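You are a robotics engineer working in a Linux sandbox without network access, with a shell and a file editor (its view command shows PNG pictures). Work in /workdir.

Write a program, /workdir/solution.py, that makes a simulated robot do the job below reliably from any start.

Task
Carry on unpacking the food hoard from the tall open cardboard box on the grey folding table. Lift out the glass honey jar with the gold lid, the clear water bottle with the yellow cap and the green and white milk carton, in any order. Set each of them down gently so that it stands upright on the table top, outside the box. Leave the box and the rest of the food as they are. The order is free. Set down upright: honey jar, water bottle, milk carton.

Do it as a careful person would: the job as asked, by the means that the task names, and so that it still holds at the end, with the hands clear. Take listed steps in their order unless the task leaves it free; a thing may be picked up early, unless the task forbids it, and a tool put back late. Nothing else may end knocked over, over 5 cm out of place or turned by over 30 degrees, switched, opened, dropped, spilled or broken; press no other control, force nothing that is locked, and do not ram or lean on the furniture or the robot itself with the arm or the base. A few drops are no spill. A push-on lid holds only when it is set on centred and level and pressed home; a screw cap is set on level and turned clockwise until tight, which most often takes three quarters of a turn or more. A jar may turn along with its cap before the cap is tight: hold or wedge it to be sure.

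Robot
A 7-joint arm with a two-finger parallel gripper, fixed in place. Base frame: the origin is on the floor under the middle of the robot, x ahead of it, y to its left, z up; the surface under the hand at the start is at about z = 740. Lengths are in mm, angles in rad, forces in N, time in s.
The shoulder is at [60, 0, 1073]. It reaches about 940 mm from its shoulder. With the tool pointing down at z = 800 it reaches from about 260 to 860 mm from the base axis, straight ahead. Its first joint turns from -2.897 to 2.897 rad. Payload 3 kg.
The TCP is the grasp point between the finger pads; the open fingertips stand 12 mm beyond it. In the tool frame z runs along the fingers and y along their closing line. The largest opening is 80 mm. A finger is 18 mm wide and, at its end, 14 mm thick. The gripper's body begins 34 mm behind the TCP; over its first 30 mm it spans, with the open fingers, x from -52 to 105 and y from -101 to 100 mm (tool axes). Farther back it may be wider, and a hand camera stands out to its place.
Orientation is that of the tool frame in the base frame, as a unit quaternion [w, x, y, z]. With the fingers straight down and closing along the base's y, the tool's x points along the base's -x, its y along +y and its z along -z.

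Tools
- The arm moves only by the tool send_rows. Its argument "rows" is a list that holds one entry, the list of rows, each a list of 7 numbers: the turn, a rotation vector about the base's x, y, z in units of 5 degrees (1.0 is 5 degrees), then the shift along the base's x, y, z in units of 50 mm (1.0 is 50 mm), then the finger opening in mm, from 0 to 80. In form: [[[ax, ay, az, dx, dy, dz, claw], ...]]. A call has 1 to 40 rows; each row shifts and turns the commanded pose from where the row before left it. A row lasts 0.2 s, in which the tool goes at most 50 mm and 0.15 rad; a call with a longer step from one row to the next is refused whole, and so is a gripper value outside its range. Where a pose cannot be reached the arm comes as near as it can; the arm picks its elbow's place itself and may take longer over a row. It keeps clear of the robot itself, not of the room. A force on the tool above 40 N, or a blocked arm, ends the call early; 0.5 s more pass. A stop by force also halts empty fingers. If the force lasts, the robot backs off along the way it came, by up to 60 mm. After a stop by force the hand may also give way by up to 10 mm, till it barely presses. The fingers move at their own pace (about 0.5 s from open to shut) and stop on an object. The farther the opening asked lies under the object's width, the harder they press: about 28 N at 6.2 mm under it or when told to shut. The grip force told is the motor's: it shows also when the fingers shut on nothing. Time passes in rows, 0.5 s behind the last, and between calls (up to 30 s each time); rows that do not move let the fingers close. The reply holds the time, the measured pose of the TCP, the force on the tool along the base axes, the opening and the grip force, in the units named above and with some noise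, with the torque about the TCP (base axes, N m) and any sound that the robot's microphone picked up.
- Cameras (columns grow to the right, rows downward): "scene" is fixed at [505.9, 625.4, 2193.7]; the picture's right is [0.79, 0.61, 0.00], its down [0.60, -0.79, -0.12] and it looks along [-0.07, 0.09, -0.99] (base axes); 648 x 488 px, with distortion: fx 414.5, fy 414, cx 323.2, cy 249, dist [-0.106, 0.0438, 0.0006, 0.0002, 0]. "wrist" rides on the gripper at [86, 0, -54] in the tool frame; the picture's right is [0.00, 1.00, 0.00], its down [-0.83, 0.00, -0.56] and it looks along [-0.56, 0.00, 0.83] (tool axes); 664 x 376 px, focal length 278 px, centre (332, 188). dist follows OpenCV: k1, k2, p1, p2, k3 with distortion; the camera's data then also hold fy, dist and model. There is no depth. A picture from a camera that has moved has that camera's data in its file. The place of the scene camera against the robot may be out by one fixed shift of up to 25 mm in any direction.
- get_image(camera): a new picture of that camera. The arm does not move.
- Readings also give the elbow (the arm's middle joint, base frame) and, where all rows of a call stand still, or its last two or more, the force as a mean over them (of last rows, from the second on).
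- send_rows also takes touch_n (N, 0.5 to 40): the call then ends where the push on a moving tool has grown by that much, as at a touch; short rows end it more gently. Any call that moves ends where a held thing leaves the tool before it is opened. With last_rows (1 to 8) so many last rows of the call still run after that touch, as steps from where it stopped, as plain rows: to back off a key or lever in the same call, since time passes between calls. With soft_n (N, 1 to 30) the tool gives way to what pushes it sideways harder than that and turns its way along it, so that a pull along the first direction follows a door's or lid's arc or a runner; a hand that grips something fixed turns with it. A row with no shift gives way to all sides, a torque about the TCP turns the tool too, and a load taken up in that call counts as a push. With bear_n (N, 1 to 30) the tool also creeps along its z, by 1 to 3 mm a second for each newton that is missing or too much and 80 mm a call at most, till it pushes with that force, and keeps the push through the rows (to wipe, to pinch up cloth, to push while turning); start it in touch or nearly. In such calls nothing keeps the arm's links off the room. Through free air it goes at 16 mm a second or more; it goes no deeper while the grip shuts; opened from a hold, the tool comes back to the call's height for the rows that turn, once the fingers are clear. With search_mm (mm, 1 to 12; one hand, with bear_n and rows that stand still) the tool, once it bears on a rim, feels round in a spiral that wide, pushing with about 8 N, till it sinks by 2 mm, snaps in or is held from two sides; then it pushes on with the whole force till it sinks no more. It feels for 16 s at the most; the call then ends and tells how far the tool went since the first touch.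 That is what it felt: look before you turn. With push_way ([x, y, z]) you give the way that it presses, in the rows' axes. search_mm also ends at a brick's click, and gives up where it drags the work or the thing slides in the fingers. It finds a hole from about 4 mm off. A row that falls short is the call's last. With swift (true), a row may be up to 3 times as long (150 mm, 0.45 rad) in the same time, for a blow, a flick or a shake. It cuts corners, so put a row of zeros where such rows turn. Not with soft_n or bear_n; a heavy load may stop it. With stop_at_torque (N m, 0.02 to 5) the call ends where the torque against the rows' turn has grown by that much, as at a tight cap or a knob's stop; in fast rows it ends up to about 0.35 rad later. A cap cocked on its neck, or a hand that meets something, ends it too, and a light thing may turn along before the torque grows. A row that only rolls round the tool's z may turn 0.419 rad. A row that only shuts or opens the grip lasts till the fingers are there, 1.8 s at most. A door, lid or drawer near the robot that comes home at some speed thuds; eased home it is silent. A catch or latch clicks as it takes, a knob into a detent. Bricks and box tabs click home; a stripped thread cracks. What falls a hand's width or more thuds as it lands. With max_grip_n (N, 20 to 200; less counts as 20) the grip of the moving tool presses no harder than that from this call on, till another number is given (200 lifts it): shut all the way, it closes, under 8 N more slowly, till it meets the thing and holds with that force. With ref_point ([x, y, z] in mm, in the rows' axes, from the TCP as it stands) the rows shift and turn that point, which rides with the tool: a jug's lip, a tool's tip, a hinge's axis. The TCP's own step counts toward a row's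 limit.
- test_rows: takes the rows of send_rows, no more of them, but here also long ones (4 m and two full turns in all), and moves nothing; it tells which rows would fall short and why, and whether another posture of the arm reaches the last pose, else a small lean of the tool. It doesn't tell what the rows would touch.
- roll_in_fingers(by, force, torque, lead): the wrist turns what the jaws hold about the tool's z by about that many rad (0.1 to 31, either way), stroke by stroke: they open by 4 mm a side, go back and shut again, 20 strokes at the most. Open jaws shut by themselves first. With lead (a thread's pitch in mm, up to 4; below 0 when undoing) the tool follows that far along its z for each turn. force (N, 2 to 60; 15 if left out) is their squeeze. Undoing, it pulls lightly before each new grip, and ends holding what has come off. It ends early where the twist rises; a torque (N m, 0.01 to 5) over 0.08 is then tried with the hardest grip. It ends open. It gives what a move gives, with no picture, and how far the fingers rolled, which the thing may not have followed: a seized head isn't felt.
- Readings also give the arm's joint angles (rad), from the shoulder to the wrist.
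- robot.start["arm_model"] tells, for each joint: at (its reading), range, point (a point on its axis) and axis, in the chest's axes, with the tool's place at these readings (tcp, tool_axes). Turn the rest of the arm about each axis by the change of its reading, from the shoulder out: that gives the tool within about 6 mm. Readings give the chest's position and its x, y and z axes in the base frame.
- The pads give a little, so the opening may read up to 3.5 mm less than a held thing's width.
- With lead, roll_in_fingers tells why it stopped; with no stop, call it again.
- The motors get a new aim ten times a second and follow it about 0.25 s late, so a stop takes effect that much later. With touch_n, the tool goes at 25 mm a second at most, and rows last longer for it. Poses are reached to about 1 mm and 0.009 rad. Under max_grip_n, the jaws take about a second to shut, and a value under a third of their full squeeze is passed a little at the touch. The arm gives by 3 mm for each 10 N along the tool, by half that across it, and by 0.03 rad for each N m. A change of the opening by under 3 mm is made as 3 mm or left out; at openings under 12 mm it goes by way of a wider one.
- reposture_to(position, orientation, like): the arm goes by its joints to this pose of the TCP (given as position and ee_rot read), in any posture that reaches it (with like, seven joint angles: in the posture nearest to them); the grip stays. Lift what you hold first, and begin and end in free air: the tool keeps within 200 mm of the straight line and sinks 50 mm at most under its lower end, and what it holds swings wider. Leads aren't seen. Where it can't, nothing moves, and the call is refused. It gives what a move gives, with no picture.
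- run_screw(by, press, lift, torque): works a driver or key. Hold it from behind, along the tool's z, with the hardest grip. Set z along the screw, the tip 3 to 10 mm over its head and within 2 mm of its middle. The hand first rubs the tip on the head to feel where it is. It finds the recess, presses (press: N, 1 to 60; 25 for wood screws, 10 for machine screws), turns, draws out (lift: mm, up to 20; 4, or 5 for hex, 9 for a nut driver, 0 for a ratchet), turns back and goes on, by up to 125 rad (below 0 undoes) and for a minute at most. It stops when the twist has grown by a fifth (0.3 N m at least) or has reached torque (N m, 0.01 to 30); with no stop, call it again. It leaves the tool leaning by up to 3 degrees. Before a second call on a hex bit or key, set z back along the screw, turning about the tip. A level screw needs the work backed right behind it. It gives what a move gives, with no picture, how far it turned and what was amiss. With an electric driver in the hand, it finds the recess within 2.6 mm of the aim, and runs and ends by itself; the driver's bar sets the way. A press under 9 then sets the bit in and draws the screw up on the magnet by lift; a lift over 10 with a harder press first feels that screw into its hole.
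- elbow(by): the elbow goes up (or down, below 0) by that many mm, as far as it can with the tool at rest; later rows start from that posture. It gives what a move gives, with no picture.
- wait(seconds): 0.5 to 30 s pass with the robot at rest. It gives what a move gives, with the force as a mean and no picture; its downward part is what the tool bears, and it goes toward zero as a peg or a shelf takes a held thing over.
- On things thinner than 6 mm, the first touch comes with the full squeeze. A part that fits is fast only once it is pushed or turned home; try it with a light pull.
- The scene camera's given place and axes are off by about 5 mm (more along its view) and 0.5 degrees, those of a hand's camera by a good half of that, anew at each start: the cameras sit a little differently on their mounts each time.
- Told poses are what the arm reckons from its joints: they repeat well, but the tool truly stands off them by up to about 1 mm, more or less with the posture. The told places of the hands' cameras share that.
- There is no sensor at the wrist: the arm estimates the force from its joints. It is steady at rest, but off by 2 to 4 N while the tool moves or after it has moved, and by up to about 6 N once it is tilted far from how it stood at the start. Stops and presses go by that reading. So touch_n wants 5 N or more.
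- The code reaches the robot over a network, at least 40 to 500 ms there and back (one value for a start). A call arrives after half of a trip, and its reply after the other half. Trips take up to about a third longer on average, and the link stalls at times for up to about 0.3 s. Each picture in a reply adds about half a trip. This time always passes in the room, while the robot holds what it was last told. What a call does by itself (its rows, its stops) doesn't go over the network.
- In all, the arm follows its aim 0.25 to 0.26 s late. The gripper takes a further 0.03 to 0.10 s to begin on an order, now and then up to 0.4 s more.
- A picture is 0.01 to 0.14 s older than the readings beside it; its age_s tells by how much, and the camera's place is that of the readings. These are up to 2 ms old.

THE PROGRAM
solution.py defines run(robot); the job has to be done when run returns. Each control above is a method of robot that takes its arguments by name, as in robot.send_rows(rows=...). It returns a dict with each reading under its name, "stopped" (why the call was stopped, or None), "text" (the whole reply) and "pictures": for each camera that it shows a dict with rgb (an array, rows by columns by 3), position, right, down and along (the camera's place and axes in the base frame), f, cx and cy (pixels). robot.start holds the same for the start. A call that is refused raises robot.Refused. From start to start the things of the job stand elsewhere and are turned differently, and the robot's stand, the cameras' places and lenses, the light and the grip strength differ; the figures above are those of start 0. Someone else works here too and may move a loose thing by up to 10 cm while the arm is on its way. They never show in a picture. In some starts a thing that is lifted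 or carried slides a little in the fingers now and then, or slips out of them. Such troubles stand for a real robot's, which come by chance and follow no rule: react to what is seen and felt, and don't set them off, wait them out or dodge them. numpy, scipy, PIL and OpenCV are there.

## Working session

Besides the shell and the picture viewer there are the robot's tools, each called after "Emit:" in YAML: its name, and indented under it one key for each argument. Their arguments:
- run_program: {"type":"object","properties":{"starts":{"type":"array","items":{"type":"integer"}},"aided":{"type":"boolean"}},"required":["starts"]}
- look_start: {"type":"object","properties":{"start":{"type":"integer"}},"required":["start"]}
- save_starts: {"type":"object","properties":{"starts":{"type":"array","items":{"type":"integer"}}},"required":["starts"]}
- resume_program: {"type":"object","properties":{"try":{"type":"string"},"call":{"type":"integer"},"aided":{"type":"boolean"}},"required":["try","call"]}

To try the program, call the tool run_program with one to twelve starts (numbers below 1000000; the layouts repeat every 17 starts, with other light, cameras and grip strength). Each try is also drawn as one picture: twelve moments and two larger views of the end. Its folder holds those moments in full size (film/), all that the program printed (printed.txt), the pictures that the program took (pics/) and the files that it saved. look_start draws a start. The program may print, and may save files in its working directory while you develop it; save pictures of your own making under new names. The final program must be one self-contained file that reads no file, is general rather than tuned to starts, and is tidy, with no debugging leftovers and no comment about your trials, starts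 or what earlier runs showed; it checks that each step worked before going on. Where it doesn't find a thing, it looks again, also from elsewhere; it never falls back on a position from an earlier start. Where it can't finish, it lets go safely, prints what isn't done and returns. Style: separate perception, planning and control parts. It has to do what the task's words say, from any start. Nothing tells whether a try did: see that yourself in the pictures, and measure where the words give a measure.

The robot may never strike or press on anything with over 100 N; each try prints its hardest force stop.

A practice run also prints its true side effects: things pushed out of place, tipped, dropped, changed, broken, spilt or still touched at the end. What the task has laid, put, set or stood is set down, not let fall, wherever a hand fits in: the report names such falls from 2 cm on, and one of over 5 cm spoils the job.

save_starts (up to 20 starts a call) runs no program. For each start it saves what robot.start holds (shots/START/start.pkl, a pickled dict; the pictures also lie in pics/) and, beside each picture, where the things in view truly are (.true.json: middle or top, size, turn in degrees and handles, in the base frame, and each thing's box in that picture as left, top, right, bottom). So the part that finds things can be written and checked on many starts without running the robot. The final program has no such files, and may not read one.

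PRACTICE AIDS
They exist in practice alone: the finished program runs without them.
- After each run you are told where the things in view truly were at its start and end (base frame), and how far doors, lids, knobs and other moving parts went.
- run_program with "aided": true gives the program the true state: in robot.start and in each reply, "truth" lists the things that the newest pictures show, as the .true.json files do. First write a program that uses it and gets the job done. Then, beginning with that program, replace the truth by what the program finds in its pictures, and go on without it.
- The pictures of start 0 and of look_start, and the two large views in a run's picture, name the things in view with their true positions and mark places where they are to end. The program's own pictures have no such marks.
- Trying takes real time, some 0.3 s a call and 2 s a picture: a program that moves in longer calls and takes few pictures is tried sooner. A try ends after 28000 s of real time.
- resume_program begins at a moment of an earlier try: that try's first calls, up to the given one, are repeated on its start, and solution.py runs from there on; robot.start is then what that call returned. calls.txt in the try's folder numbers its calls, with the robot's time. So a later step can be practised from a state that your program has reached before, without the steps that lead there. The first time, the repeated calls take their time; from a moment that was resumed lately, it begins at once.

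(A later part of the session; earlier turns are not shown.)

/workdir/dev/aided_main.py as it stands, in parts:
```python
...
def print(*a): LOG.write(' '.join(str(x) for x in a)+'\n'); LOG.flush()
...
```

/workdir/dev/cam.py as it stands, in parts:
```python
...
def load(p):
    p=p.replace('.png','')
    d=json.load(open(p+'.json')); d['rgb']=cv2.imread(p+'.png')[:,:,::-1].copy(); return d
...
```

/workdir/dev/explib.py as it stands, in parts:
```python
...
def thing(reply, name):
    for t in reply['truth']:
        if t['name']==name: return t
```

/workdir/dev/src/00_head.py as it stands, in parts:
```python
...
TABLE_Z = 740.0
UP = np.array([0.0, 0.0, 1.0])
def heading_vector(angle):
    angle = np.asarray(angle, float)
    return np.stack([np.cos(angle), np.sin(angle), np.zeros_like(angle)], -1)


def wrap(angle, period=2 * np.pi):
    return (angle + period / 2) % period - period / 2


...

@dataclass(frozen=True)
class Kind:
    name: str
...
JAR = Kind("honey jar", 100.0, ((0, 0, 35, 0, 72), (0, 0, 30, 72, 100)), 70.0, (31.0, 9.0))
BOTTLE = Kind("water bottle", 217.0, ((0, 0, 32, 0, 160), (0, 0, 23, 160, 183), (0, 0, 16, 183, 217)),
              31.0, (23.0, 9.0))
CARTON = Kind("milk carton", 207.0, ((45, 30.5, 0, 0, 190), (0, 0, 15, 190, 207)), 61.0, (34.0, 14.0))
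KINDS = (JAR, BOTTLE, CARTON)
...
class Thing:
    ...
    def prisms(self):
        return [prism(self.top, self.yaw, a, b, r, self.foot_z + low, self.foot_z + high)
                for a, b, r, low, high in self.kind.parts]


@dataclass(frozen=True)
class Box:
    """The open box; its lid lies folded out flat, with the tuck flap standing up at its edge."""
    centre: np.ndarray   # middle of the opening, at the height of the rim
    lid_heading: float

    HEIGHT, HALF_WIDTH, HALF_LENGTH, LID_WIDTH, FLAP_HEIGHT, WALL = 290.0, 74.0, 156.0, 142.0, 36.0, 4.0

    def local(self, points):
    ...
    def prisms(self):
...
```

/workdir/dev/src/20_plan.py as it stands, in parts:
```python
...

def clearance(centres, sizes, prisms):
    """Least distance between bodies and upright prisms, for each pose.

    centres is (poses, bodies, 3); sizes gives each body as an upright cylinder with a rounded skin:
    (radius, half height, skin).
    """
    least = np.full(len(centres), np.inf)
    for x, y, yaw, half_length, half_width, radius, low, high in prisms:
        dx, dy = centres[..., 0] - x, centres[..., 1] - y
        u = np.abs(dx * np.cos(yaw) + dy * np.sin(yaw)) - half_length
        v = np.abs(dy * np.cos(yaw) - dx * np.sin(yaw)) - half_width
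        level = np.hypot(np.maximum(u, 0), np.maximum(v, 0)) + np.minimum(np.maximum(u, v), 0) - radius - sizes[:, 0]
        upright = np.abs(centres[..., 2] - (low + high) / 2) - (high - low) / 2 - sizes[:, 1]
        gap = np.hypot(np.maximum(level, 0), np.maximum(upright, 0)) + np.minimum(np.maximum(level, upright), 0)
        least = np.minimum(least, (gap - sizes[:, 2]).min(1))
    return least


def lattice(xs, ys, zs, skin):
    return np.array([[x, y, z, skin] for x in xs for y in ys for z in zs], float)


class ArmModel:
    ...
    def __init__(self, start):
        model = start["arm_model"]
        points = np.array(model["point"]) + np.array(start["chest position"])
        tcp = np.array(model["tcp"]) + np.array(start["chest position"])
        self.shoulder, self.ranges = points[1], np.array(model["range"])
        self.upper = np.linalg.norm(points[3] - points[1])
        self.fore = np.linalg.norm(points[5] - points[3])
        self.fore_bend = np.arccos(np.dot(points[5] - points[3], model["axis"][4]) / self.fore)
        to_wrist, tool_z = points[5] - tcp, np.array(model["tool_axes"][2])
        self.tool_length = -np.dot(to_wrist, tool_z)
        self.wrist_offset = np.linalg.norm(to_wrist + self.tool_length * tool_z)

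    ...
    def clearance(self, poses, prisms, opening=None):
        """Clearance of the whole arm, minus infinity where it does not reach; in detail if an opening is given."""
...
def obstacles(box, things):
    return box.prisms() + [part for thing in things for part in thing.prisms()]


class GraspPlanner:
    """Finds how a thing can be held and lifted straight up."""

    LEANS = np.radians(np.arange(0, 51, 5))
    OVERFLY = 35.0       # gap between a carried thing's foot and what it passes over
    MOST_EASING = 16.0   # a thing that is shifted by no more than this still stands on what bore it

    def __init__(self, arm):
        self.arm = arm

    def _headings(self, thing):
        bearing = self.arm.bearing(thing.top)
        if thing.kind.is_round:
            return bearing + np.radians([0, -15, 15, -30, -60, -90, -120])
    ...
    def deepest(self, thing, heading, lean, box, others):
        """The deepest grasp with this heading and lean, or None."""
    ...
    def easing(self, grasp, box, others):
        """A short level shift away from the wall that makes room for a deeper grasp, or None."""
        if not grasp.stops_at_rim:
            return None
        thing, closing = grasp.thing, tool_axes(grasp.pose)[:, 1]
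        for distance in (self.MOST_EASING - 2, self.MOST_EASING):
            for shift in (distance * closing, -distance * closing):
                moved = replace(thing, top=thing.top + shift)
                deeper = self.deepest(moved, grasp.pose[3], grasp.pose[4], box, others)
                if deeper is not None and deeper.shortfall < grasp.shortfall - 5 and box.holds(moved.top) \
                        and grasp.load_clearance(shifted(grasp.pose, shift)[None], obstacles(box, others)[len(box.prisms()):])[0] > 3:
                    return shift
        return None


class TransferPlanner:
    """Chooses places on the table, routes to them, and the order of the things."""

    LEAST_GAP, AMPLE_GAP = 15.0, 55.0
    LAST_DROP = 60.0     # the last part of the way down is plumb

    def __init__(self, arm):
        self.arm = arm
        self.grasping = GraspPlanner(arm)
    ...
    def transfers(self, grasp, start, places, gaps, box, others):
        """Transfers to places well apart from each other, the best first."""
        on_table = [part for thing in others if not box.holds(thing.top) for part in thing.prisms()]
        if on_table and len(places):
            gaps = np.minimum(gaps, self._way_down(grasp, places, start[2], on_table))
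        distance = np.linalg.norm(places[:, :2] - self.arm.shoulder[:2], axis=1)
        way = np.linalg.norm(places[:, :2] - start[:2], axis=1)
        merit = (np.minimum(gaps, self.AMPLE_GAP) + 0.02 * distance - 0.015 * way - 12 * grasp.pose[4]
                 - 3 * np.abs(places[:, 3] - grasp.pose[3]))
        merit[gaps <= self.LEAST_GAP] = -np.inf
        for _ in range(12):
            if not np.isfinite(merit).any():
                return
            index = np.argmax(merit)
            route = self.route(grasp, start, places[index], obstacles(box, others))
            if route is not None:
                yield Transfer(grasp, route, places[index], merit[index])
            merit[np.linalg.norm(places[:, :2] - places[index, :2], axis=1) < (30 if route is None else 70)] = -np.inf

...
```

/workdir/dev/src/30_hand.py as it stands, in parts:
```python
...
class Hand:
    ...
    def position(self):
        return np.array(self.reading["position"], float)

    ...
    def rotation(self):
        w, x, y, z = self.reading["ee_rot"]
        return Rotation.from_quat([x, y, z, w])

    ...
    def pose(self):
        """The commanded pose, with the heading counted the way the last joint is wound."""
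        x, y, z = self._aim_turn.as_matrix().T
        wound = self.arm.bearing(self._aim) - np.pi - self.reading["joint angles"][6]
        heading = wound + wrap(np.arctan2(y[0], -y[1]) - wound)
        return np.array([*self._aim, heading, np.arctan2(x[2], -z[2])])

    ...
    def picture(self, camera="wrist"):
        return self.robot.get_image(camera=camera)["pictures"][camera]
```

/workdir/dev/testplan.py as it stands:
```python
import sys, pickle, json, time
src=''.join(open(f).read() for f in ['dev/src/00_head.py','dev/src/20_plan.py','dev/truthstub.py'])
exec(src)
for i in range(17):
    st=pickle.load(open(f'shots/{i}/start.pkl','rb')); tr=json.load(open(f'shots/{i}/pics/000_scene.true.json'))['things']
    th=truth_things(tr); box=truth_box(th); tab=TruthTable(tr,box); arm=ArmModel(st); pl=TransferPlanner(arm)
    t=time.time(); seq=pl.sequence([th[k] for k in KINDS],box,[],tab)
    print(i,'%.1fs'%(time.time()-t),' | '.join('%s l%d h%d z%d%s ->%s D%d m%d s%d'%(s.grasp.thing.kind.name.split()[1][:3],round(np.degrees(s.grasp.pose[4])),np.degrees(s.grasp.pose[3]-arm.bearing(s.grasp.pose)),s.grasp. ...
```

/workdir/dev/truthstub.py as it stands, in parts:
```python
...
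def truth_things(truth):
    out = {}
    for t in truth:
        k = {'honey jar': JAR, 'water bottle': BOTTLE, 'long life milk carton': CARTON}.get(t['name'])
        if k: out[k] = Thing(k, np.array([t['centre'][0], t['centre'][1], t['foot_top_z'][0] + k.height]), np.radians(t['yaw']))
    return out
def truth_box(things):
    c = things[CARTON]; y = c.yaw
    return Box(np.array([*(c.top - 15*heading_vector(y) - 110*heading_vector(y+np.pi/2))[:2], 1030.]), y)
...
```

```bash
cd /workdir/dev/src; python3 - <<'EOF'
s=open('00_head.py').read()
s=s.replace('''                for a, b, r, low, high in self.kind.parts]
''','''                for a, b, r, low, high in self.kind.parts]

    def gap_to(self, prisms):
        """Least distance between the thing's body and the prisms."""
        a, b, radius, low, high = self.kind.parts[0]
        outline = {(u * a, v * b) for u in np.linspace(-1, 1, 13) for v in np.linspace(-1, 1, 9) if max(abs(u), abs(v)) == 1}
        ahead, side = heading_vector(self.yaw), heading_vector(self.yaw + np.pi / 2)
        middle = self.top + ((low + high) / 2 - self.kind.height) * UP
        centres = np.array([middle + u * ahead + v * side for u, v in outline])
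        return clearance(centres[None], np.tile([radius, (high - low) / 2, 0.0], (len(centres), 1)), prisms)[0]
''')
p=open('20_plan.py').read()
a=p.index("def clearance(centres"); b=p.index("def lattice")
fn=p[a:b]; p=p[:a]+p[b:]
s=s.replace("@dataclass(frozen=True)\nclass Kind",fn+"@dataclass(frozen=True)\nclass Kind")
open('00_head.py','w').write(s)
a=p.index("        for distance in (self.MOST_EASING"); b=p.index("class TransferPlanner")
p=p[:a]+'''        for shift in (self.EASING * closing, -self.EASING * closing):
            moved = replace(thing, top=thing.top + shift)
            if moved.gap_to(obstacles(box, others)) > 1.0:
                deeper = self.deepest(moved, grasp.pose[3], grasp.pose[4], box, others)
                if deeper is not None and deeper.shortfall < grasp.shortfall - 5:
                    return shift
        return None


'''+p[b:]
p=p.replace("    MOST_EASING = 16.0   # a thing that is shifted by no more than this still stands on what bore it","    EASING = 15.0        # a thing that is shifted by this much still stands on what bore it")
p=p.replace("+ 0.02 * distance - 0.015 * way","- 0.02 * np.abs(distance - 740) - 0.015 * way")
open('20_plan.py','w').write(p)
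EOF
cd /workdir; python3 dev/testplan.py
```

```text
0 8.0s bot l5 h-30 z1049 ->[360 680] D743 m46 s0 | jar l0 h0 z1035 ->[160 720] D726 m46 s0 | car l0 h14 z1043R ->[240 600] D626 m41 s14
1 3.0s jar l25 h0 z1041 ->[280 700] D733 m32 s7 | bot l45 h0 z1054 ->[400 740] D814 m29 s5 | car l40 h12 z1046R ->[280 520] D564 m31 s18
2 6.0s jar l5 h-15 z1034 ->[-320  640] D744 m46 s0 | bot l20 h-15 z1052 ->[-280  760] D832 m36 s3 | car l15 h8 z1044R ->[-360  500] D652 m36 s16
3 5.4s jar l25 h0 z1041 ->[-300 -700] D787 m28 s7 | bot l30 h0 z1049 ->[-100 -860] D874 m30 s0 | car l0 h-106 z1043R ->[  20 -780] D781 m19 s14
4 5.3s jar l0 h14 z1035 ->[ 60 560] D560 m37 s0 | bot l15 h15 z1049 ->[220 780] D796 m44 s0 | car l0 h1 z1043R ->[120 680] D682 m39 s14
5 6.1s jar l0 h14 z1035 ->[ 60 560] D560 m43 s0 | bot l15 h15 z1049 ->[260 780] D805 m41 s0 | car l0 h1 z1043R ->[160 660] D667 m34 s14
6 2.9s jar l30 h0 z1041 ->[320 700] D746 m32 s7 | bot l45 h0 z1054 ->[200 720] D733 m27 s5 | car l35 h9 z1046R ->[400 340] D480 m34 s18
7 3.2s jar l0 h-29 z1035 ->[160 740] D746 m47 s0 | bot l15 h0 z1050 ->[280 780] D810 m41 s1 | car l5 h4 z1043R ->[140 600] D605 m38 s15
8 3.4s jar l0 h-29 z1035 ->[160 740] D746 m48 s0 | bot l5 h0 z1049 ->[280 760] D791 m45 s0 | car l0 h5 z1043R ->[120 580] D583 m39 s14
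9 7.7s jar l0 h-15 z1035 ->[280 720] D752 m47 s0 | bot l20 h0 z1051 ->[400 700] D778 m39 s2 | car l15 h14 z1044R ->[260 560] D594 m37 s16
10 3.9s jar l0 h-29 z1035 ->[680 380] D727 m48 s0 | bot l0 h0 z1050 ->[780 300] D780 m47 s0 | car l0 h9 z1043R ->[520 340] D572 m39 s14
11 4.0s jar l0 h-14 z1035 ->[180 720] D729 m46 s0 | bot l5 h0 z1049 ->[320 700] D746 m46 s0 | car l0 h11 z1043R ->[200 560] D577 m40 s14
12 4.4s jar l0 h-29 z1035 ->[680 400] D737 m48 s0 | bot l0 h-29 z1050 ->[760 300] D761 m47 s0 | car l0 h9 z1043R ->[540 340] D588 m40 s14
13 4.5s jar l0 h-15 z1035 ->[320 640] D690 m48 s0 | bot l0 h-14 z1050 ->[220 720] D737 m45 s0 | car l10 h16 z1044R ->[460 700] D806 m41 s16
14 4.1s jar l0 h-14 z1035 ->[280 720] D752 m47 s0 | bot l15 h-30 z1050 ->[400 700] D778 m40 s1 | car l5 h15 z1043R ->[260 560] D594 m39 s15
15 4.4s jar l15 h0 z1039 ->[-300  660] D751 m38 s5 | bot l30 h0 z1052 ->[-400  580] D740 m33 s3 | car l25 h8 z1045R ->[-280  500] D604 m34 s17
16 5.5s jar l15 h0 z1039 ->[280 700] D733 m38 s5 | bot l30 h0 z1052 ->[360 800] D854 m34 s3 | car l25 h9 z1045R ->[140 700] D704 m34 s17
```

```bash
cd /workdir; cat > dev/data.py <<'EOF'
import pickle, cv2, glob, numpy as np
def loadlog(run):
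    L=pickle.load(open(f'{run}/log.pkl','rb'))
    for e in L: e['pic']['rgb']=cv2.imdecode(e['pic']['rgb'],1)
    return L
def montage(ims,n,path='/tmp/a.png',scale=1.0):
    h,w=ims[0].shape[:2]; ims=[cv2.resize(i,(int(w*scale),int(h*scale)),interpolation=cv2.INTER_AREA if scale<1 else cv2.INTER_CUBIC) for i in ims]
    while len(ims)%n: ims.append(ims[0]*0)
    cv2.imwrite(path,np.vstack([np.hstack(ims[i:i+n]) for i in range(0,len(ims),n)])[:,:,::-1])
EOF
python3 -c "
import sys; sys.path.insert(0,'dev')
from data import *
ims=[]
for r in ['008_start0','008_start1','009_start2','009_start4','009_start6']:
    L=loadlog('runs/'+r); d={(e['tag'],e['cam']):e for e in L}
    ims+=[d[k,'wrist']['pic']['rgb'] for k in ['A','B','D','close:milk carton']]
montage(ims,4,scale=0.72)
"
```

```text
(no output)
```

View /tmp/a.png

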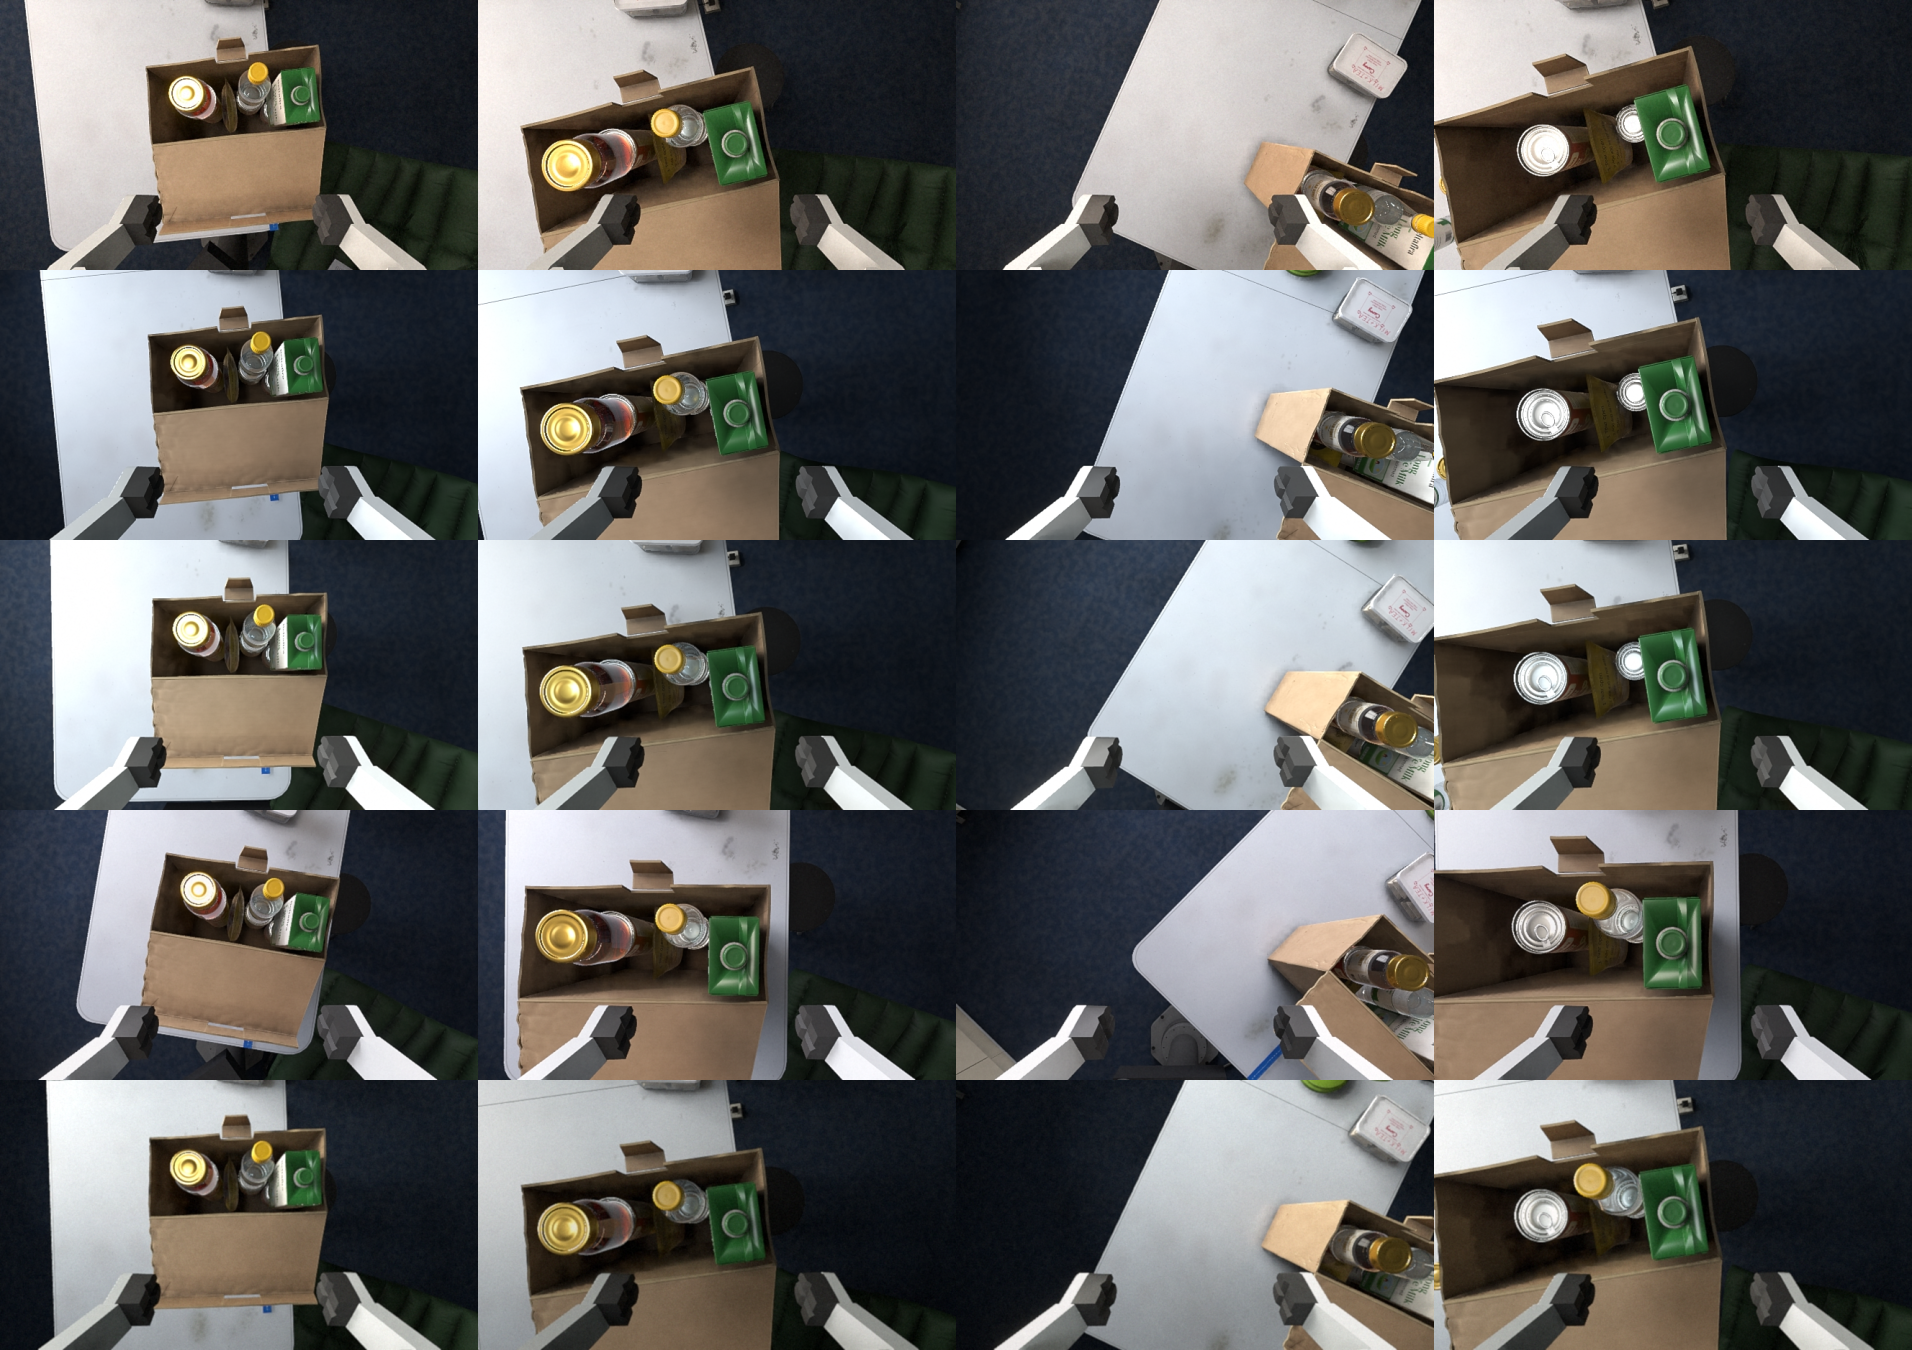

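```bash
cd /workdir/dev/src; cat > 10_see.py <<'EOF'

# ======================================================================================
# Perception
# ======================================================================================

def ramp(values, low, high):
    return np.clip((values - low) / (high - low), 0.0, 1.0).astype(np.float32)


def white_balanced(rgb):
    """Scales the colours so that the bright, nearly grey surfaces (table, fingers) are grey."""
    rgb = rgb.astype(np.float32)
    high, low = rgb.max(2), rgb.min(2)
    grey = (high - low < 0.24 * high) & (high > 90) & (high < 250)
    if grey.mean() > 0.02:
        reference = np.median(rgb[grey] / rgb[grey].mean(1, keepdims=True), axis=0)
        rgb = rgb / np.where(high[..., None] >= 253, 1.0, reference).astype(np.float32)
    return rgb


class View:
    """One picture with its camera, and how much each pixel looks like the materials of the job."""

    def __init__(self, picture):
        self.position = np.array(picture["position"], float)
        self.axes = np.array([picture["right"], picture["down"], picture["along"]], float)
        self.focal = np.array([picture["f"], picture.get("fy", picture["f"])], float)
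        self.middle = np.array([picture["cx"], picture["cy"]], float) - 0.5
        self.distortion = np.array(picture.get("dist", np.zeros(5)), float)
        self.rgb = cv2.GaussianBlur(white_balanced(picture["rgb"]), (0, 0), 0.7)
        self.seen = np.ones(self.rgb.shape[:2], np.float32)
        red, green, blue = self.rgb.transpose(2, 0, 1)
        hue, saturation, value = cv2.cvtColor(self.rgb, cv2.COLOR_RGB2HSV).transpose(2, 0, 1)
        self.saturation, self.value = saturation, value
        self.yellowness = np.minimum(red, green) - blue - 0.8 * np.abs(red - green)
        self.greenness = green - np.maximum(red, blue) - np.maximum(red - blue, 0)
        self.warmth = red - blue
        self.yellow = ramp(self.yellowness / (value + 40), 0.07, 0.15)
        self.green = ramp(self.greenness / (value + 40), 0.08, 0.2)
        self.card = (ramp(hue, 10, 18) * ramp(hue, 46, 39) * ramp(saturation, 0.14, 0.24)
                     * ramp(saturation, 0.8, 0.68) * ramp(value, 12, 30))

    def hide_fingers(self, position, rotation, opening):
        """Marks the pixels that the fingers cover as not seen."""
        for side in (-1, 1):
            corners = [(x, side * (opening / 2 + y), z) for x in (-15, 15)
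                       for y, z in ((-5, 17), (21, 17), (-5, -10), (24, -5), (2, -34), (42, -34))]
            hull = cv2.convexHull(self.project(position + rotation.apply(corners)).astype(np.int32))
            cv2.fillConvexPoly(self.seen, hull, 0.0)

    def project(self, points):
        """Pixels of points; those behind the camera or far off its view land outside the picture."""
        local = (np.asarray(points, float) - self.position) @ self.axes.T
        depth = np.maximum(local[..., 2], 1e-3)
        x, y = np.clip(local[..., 0] / depth, -2, 2), np.clip(local[..., 1] / depth, -2, 2)
        k1, k2, p1, p2, k3 = self.distortion
        r2 = np.minimum(x * x + y * y, 1.5)
        scale = 1 + r2 * (k1 + r2 * (k2 + r2 * k3))
        bent = [x * scale + 2 * p1 * x * y + p2 * (r2 + 2 * x * x), y * scale + p1 * (r2 + 2 * y * y) + 2 * p2 * x * y]
        return np.stack(bent, -1) * self.focal + self.middle

    @staticmethod
    def sample(image, pixels):
        """Values of an image at a two-dimensional array of pixels; zero outside it."""
        return cv2.remap(image, pixels.astype(np.float32), None, cv2.INTER_LINEAR)


class Grid:
    """A level square of cells around a point."""

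    def __init__(self, centre, half_size, cell):
        self.cell = cell
        steps = np.arange(-half_size, half_size + cell / 2, cell)
        self.xy = np.stack(np.meshgrid(centre[0] + steps, centre[1] + steps), -1)

    def at(self, z):
        return np.dstack([self.xy, np.full(self.xy.shape[:2], float(z))])

    def offsets(self, half_size):
        """Offsets in x and y of a filter's cells from its middle."""
        steps = self.cell * np.arange(-int(half_size / self.cell), int(half_size / self.cell) + 1)
        return np.meshgrid(steps, steps)


def mean_under(image, seen, region):
    """Mean of the seen part of an image under a region laid on each cell, and the share that is seen."""
    kernel = (region / region.sum()).astype(np.float32)
    share = cv2.filter2D(seen, -1, kernel, borderType=cv2.BORDER_CONSTANT)
    return cv2.filter2D(image * seen, -1, kernel, borderType=cv2.BORDER_CONSTANT) / np.maximum(share, 0.05), share


def fit_outline(outline, guess, views, material, searches, stiffness):
    """Fits a model's outline to the places where a material ends.

    outline(parameters, view) gives points and their outward directions; searches are the distances
    (mm) within which an edge is sought, round by round; stiffness ties each parameter to its guess.
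    Returns the parameters and the share of the outline in sight that lies on an edge.
    """
    parameters, support = np.array(guess, float), 0.0
    for search in searches:
        edges = [find_edges(*outline(parameters, view), view, material(view), search) for view in views]
        frozen = parameters.copy()

        def misfit(trial):
            return np.concatenate([np.sum((view.project(outline(trial, view, frozen)[0][index]) - pixels) * normals, 1)
                                   for view, (index, pixels, normals, _) in zip(views, edges)])

        if sum(len(edge[0]) for edge in edges) < 12:
            return parameters, 0.0
        parameters = optimize.least_squares(lambda trial: np.concatenate([misfit(trial), (trial - guess) * stiffness]),
                                            parameters, loss="cauchy", f_scale=0.25 * search + 0.3, max_nfev=25).x
        support = np.sum(np.abs(misfit(parameters)) < 1.5) / sum(edge[3] for edge in edges)
    return parameters, support


def find_edges(points, outward, view, material, search):
    """Where the material falls off most steeply near each point of an outline."""
    pixels = view.project(points)
    across = view.project(points + np.cross(UP, outward)) - pixels
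    normals = np.stack([across[:, 1], -across[:, 0]], 1) / np.maximum(np.linalg.norm(across, axis=1, keepdims=True), 1e-6)
    normals *= np.sign(np.sum(normals * (view.project(points + outward) - pixels), 1, keepdims=True))
    reach = max(search * view.focal[0] / np.linalg.norm(points.mean(0) - view.position), 2.0)
    steps = np.arange(-np.ceil(reach) - 1, np.ceil(reach) + 1.1, 0.25)
    lines = pixels[:, None] + steps[:, None] * normals[:, None]
    profile = View.sample(material, lines)
    fall = profile[:, :-8] - profile[:, 8:]
    best = np.argmax(fall * (1 - 0.3 * (steps[4:-4] / reach) ** 2), 1)
    strength = fall[np.arange(len(fall)), best]
    in_sight = View.sample(view.seen, lines).min(1) > 0.99
    index = np.flatnonzero(in_sight & (strength > 7) & (best > 0) & (best < fall.shape[1] - 1))
    return index, lines[index, best[index] + 4], normals[index], int(in_sight.sum())


def rectangle_outline(half_length, half_width, count):
    """Points on a rectangle's four sides and their outward directions, as (along, across) pairs."""
    run = np.linspace(-0.88, 0.88, count)
    ones = np.ones(count)
    points = np.concatenate([np.column_stack(pair) for pair in ((ones, run), (-ones, run), (run, ones), (run, -ones))])
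    return points * [half_length, half_width], np.trunc(points)


class CapFinder:
    """Finds a thing by its round yellow or gold top."""

    def __init__(self, kind, radius, height):
        self.kind, self.radius, self.height = kind, radius, height
        self.depth = 0.0                                   # of the face that is sought, under the top
        self.inside, self.outside = (0.45 * radius, radius - 1.0), (radius + 3.0, radius + 11.0)

    @staticmethod
    def colour(view):
        return view.yellow

    def _outline(self, top, view, frozen=None):
        outward = heading_vector(np.linspace(0, 2 * np.pi, 48, endpoint=False))
        faces_camera = outward @ (view.position - (top if frozen is None else frozen)) > self.radius
        return top + self.radius * outward - self.height * faces_camera[:, None] * UP, outward

    def refine(self, thing, views, searches=(6.0, 3.0, 1.5), z_stiffness=0.05):
        top, support = fit_outline(self._outline, thing.top, views, lambda view: view.yellowness, searches,
                                   np.array([0.01, 0.01, z_stiffness]))
        return replace(thing, top=top), support

    def guess(self, face, views):
        return Thing(self.kind, face)


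class CartonFinder:
    """Finds the carton by its green top face."""

    def __init__(self):
        self.kind = CARTON
        self.half_length, self.half_width, _, _, body_height = CARTON.parts[0]
        self.depth = CARTON.height - body_height
        self.inside, self.outside = (20.0, 30.0), (56.0, 68.0)

    @staticmethod
    def colour(view):
        return view.green

    def _outline(self, parameters, view, frozen=None):
        points, outward = rectangle_outline(self.half_length, self.half_width, 14)
        plane = heading_vector([parameters[3] / 50, parameters[3] / 50 + np.pi / 2])
        return parameters[:3] + points @ plane, outward @ plane

    def refine(self, thing, views, searches=(8.0, 4.0, 2.0, 1.5), z_stiffness=0.05):
        guess = np.append(thing.top - self.depth * UP, thing.yaw * 50)
        fitted, support = fit_outline(self._outline, guess, views, lambda view: view.greenness, searches,
                                      np.array([0.01, 0.01, z_stiffness, 0.01]))
        return replace(thing, top=fitted[:3] + self.depth * UP, yaw=fitted[3] / 50), support

    def guess(self, face, views):
        def contrast(yaw):
            total = 0.0
            for view in views:
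                points, outward = self._outline(np.append(face, yaw * 50), view)
                colour = View.sample(view.green, view.project([points - 5 * outward, points + 7 * outward]))
                total += np.sum(colour[0] - colour[1])
            return total
        return Thing(CARTON, face + self.depth * UP, max(np.radians(np.arange(0, 180, 5)), key=contrast))


FINDERS = {JAR: CapFinder(JAR, 30.0, 14.0), BOTTLE: CapFinder(BOTTLE, 16.0, 13.0), CARTON: CartonFinder()}
LEAST_SUPPORT = 0.5


def find_thing(kind, views, grid, tops):
    """Seeks a thing with its top at one of some heights over a grid; returns it or None."""
    finder = FINDERS[kind]
    distance = np.hypot(*grid.offsets(finder.outside[1]))
    inside, outside = [((distance >= low) & (distance <= high)) for low, high in (finder.inside, finder.outside)]
    best, face = 0.0, None
    for top in tops:
        points = grid.at(top - finder.depth)
        total = weight = 0.0
        for view in views:
            pixels = view.project(points)
            colour, seen = View.sample(finder.colour(view), pixels), View.sample(view.seen, pixels)
            within, share = mean_under(colour, seen, inside)
            total = total + share * (within - mean_under(colour, seen, outside)[0])
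            weight = weight + share
        score = total / np.maximum(weight, min(len(views), 1.6))
        if score.max() > best:
            best, face = score.max(), points.reshape(-1, 3)[np.argmax(score)]
    if best < 0.35:
        return None
    thing, support = finder.refine(finder.guess(face, views), views)
    return thing if support > LEAST_SUPPORT else None


def match_box(view, grid):
    """The box that best explains the cardboard in one view, and how well (0 to 1)."""
    points = grid.at(TABLE_Z + Box.HEIGHT)
    pixels = view.project(points)
    card, seen = View.sample(view.card, pixels), View.sample(view.seen, pixels)
    lit = np.percentile(view.value[view.card > 0.8], 75) if (view.card > 0.8).any() else 255.0
    value = View.sample(view.value, pixels) / lit
    lid = card * ramp(value, 0.45, 0.7)
    goods = View.sample(np.maximum(view.yellow, view.green), pixels)
    hollow = np.maximum(card * ramp(value, 0.75, 0.5), goods)
    x, y = grid.offsets(290.0)
    best, box = -1.0, None
    for heading in np.radians(np.arange(0, 360, 6)):
        across, along = Box(np.zeros(3), heading).local(np.dstack([x, y]))
        off = np.maximum(np.abs(along) - Box.HALF_LENGTH, np.abs(across - Box.LID_WIDTH / 2) - Box.HALF_WIDTH - Box.LID_WIDTH / 2)
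        on_lid, lid_share = mean_under(lid, seen, (off < 0) & (across > Box.HALF_WIDTH))
        within, share = mean_under(hollow - lid, seen, (off < 0) & (across < Box.HALF_WIDTH))
        around = mean_under(card, seen, (off > 3) & (off < 40))[0]
        score = (on_lid + within - around) / 1.7 * ramp(np.minimum(share, lid_share), 0.2, 0.7)
        if score.max() > best:
            best, box = score.max(), Box(points.reshape(-1, 3)[np.argmax(score)], heading)
    return box, best


def refine_box(box, views):
    """Fits the outer edge of the box's rim in views from over its opening; None if it is not there."""
    points, outward = rectangle_outline(Box.HALF_WIDTH, Box.HALF_LENGTH, 24)
    free = (outward[:, 0] < 1) & ((outward[:, 0] == 0) | (np.abs(points[:, 1]) > 45))

    def outline(parameters, view, frozen=None):
        plane = heading_vector([parameters[3] / 150, parameters[3] / 150 + np.pi / 2])
        return parameters[:3] + points[free] @ plane, outward[free] @ plane

    fitted, support = fit_outline(outline, np.append(box.centre, box.lid_heading * 150), views,
                                  lambda view: 60 * view.card, (16.0, 8.0, 4.0, 3.0), np.array([0.01, 0.01, 0.5, 0.01]))
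    return Box(fitted[:3], fitted[3] / 150) if support > 0.35 else None


class TableMap:
    """How far each place on the table top is from its edge and from everything that is not bare table."""

    def __init__(self, views, around):
        self.grid = Grid(around, 1000.0, 5.0)
        self.room = np.max([self._room(view) for view in views], axis=0)

    def _room(self, view):
        bare = View.sample(self._bare(view), view.project(self.grid.at(TABLE_Z))) > 0.9
        parts, _ = ndimage.label(bare)
        areas = np.bincount(parts.ravel()) * self.grid.cell ** 2
        return ndimage.distance_transform_edt(bare & (areas[parts] > 200.0 ** 2)) * self.grid.cell

    @staticmethod
    def _bare(view):
        """Smooth, grey, bright pixels, with the specks and stains among them."""
        shade = np.log(cv2.GaussianBlur(view.value, (0, 0), 0.8) + 10)
        edges = np.hypot(cv2.Sobel(shade, -1, 1, 0), cv2.Sobel(shade, -1, 0, 1)) / 8 > 0.022
        grey = (view.saturation < 0.2) & (view.seen > 0)
        if not (grey & (view.value > 60)).any():
            return np.zeros_like(view.seen)
        grey &= view.value > 0.42 * np.percentile(view.value[grey & (view.value > 60)], 70)
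        flaws, count = ndimage.label(ndimage.binary_dilation(edges | ~grey))
        scale = (view.position[2] - TABLE_Z) / view.focal[0]
        sizes = np.array([0] + [max(part.stop - part.start for part in flaw) for flaw in ndimage.find_objects(flaws)])
        coloured = np.bincount(flaws[(view.saturation > 0.25) | (view.seen == 0)], minlength=count + 1) > 0
        harmless = (sizes * scale < 60.0) & ~coloured
        harmless[0] = True
        return harmless[flaws].astype(np.float32)

    def spots(self, least_room):
        """Places, a finger's width apart, that have this much room, and their room."""
        xy, room = self.grid.xy[::4, ::4], self.room[::4, ::4]
        return xy[room > least_room], room[room > least_room]

    def room_at(self, point):
        column, row = np.rint((point[:2] - self.grid.xy[0, 0]) / self.grid.cell).astype(int)
        return self.room[row, column]

EOF
cd /workdir; cat > dev/testsee.py <<'EOF'
import sys, time, glob
sys.path.insert(0,'dev')
from data import *
exec(''.join(open(f).read() for f in ['dev/src/00_head.py','dev/src/10_see.py','dev/src/20_plan.py','dev/truthstub.py']))
np.set_printoptions(suppress=True, precision=1, linewidth=200)
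def mkview(e):
    v=View(e['pic'])
    if e['cam']=='wrist':
        w,x,y,z=e['ee_rot']; v.hide_fingers(np.array(e['position']),Rotation.from_quat([x,y,z,w]),e['opening'])
    return v
def tool(e,d):
    w,x,y,z=e['ee_rot']; return Rotation.from_quat([x,y,z,w]).inv().apply(d)
if __name__=='__main__':
  for r in sorted(glob.glob('runs/00[89]_*')):
    L=loadlog(r); d={}
    for e in L: d.setdefault((e['tag'],e['cam']),e)
    V=[mkview(d[k,'wrist']) for k in 'ABC']; th=truth_things(d['A','wrist']['truth']); tb=truth_box(th)
    t=time.time(); box,sc=match_box(V[0],Grid(V[0].position,400,8)); b2=refine_box(box,V)
    s='%s box %.2f %s %.1f | '%(r[5:],sc,b2.centre-tb.centre,np.degrees(wrap(b2.lid_heading-tb.lid_heading)))
    for k in KINDS:
        f=find_thing(k,V,Grid(b2.centre,200,3),np.arange(1000,1100,8))
        if f is None: s+='None | '; continue
        sup=FINDERS[k].refine(f,V)[1]
        s+='%s %.2f '%(f.top-th[k].top,sup)+('%.1f'%np.degrees(wrap(f.yaw-th[k].yaw,np.pi)) if k is CARTON else '')+' | '
    print(s,'%.1fs'%(time.time()-t))
EOF
python3 dev/testsee.py
```

```text
008_start0 box 0.82 [-0.8 -5.4 -2.5] 1.6 | [-2.6 -0.9 -4.8] 0.73  | [-1.6 -0.7 -3.9] 0.94  | [-0.5 -1.   2.4] 0.82 -1.6 |  1.7s
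008_start1 box 0.81 [-1.6 -4.2 -0.7] 1.2 | [-2.4  0.9 -5.3] 0.69  | [-1.2 -0.2 -1.8] 0.93  | [-0.1 -1.2  5.2] 0.80 -0.2 |  1.3s
008_start6 box 0.80 [ 0.4 -3.1 -3.1] 1.2 | [-0.2  1.4 -4.8] 0.70  | [ 0.9  0.2 -1.2] 0.90  | [ 2.5 -0.9  4.2] 0.88 -1.9 |  1.2s
009_start0 box 0.82 [-1.  -5.3 -2.7] 1.6 | [-2.7 -0.7 -5.1] 0.69  | [-1.6 -0.6 -3.8] 0.90  | [-0.7 -0.8  2.4] 0.85 -1.8 |  1.2s
009_start2 box 0.82 [ 3.5 -4.3 -2.5] 1.3 | [-2.4 -0.9 -5.6] 0.75  | [-0.3 -0.8 -3.2] 0.90  | [ 0.6 -0.5  2.6] 0.80 -2.1 |  1.2s
009_start4 box 0.80 [-1.7 -0.1 -1.2] 1.1 | [-1.4  2.5 -0.2] 0.78  | [-0.2  1.5  1.3] 0.97  | [1.2 0.8 6.2] 0.89 -1.5 |  1.3s
009_start5 box 0.80 [ 3.4  0.9 -8. ] 1.1 | [ 3.6  2.5 -6.7] 0.76  | [ 4.6  1.8 -4.9] 0.94  | [ 6.8  1.5 -0.9] 0.83 -0.5 |  1.2s
009_start6 box 0.81 [ 0.7 -4.1 -2. ] 1.2 | [-0.2  1.2 -4.3] 0.69  | [ 0.8  0.2 -1.1] 0.90  | [ 2.5 -1.   4. ] 0.86 -1.6 |  1.2s
009_start7 box 0.78 [ 1.  -5.3 -3.5] 0.5 | [ 1.6 -2.8 -0.6] 0.61  | [ 1.8 -1.1  2.6] 0.78  | [ 4.4 -2.7  5.9] 0.80 -0.5 |  1.2s
```

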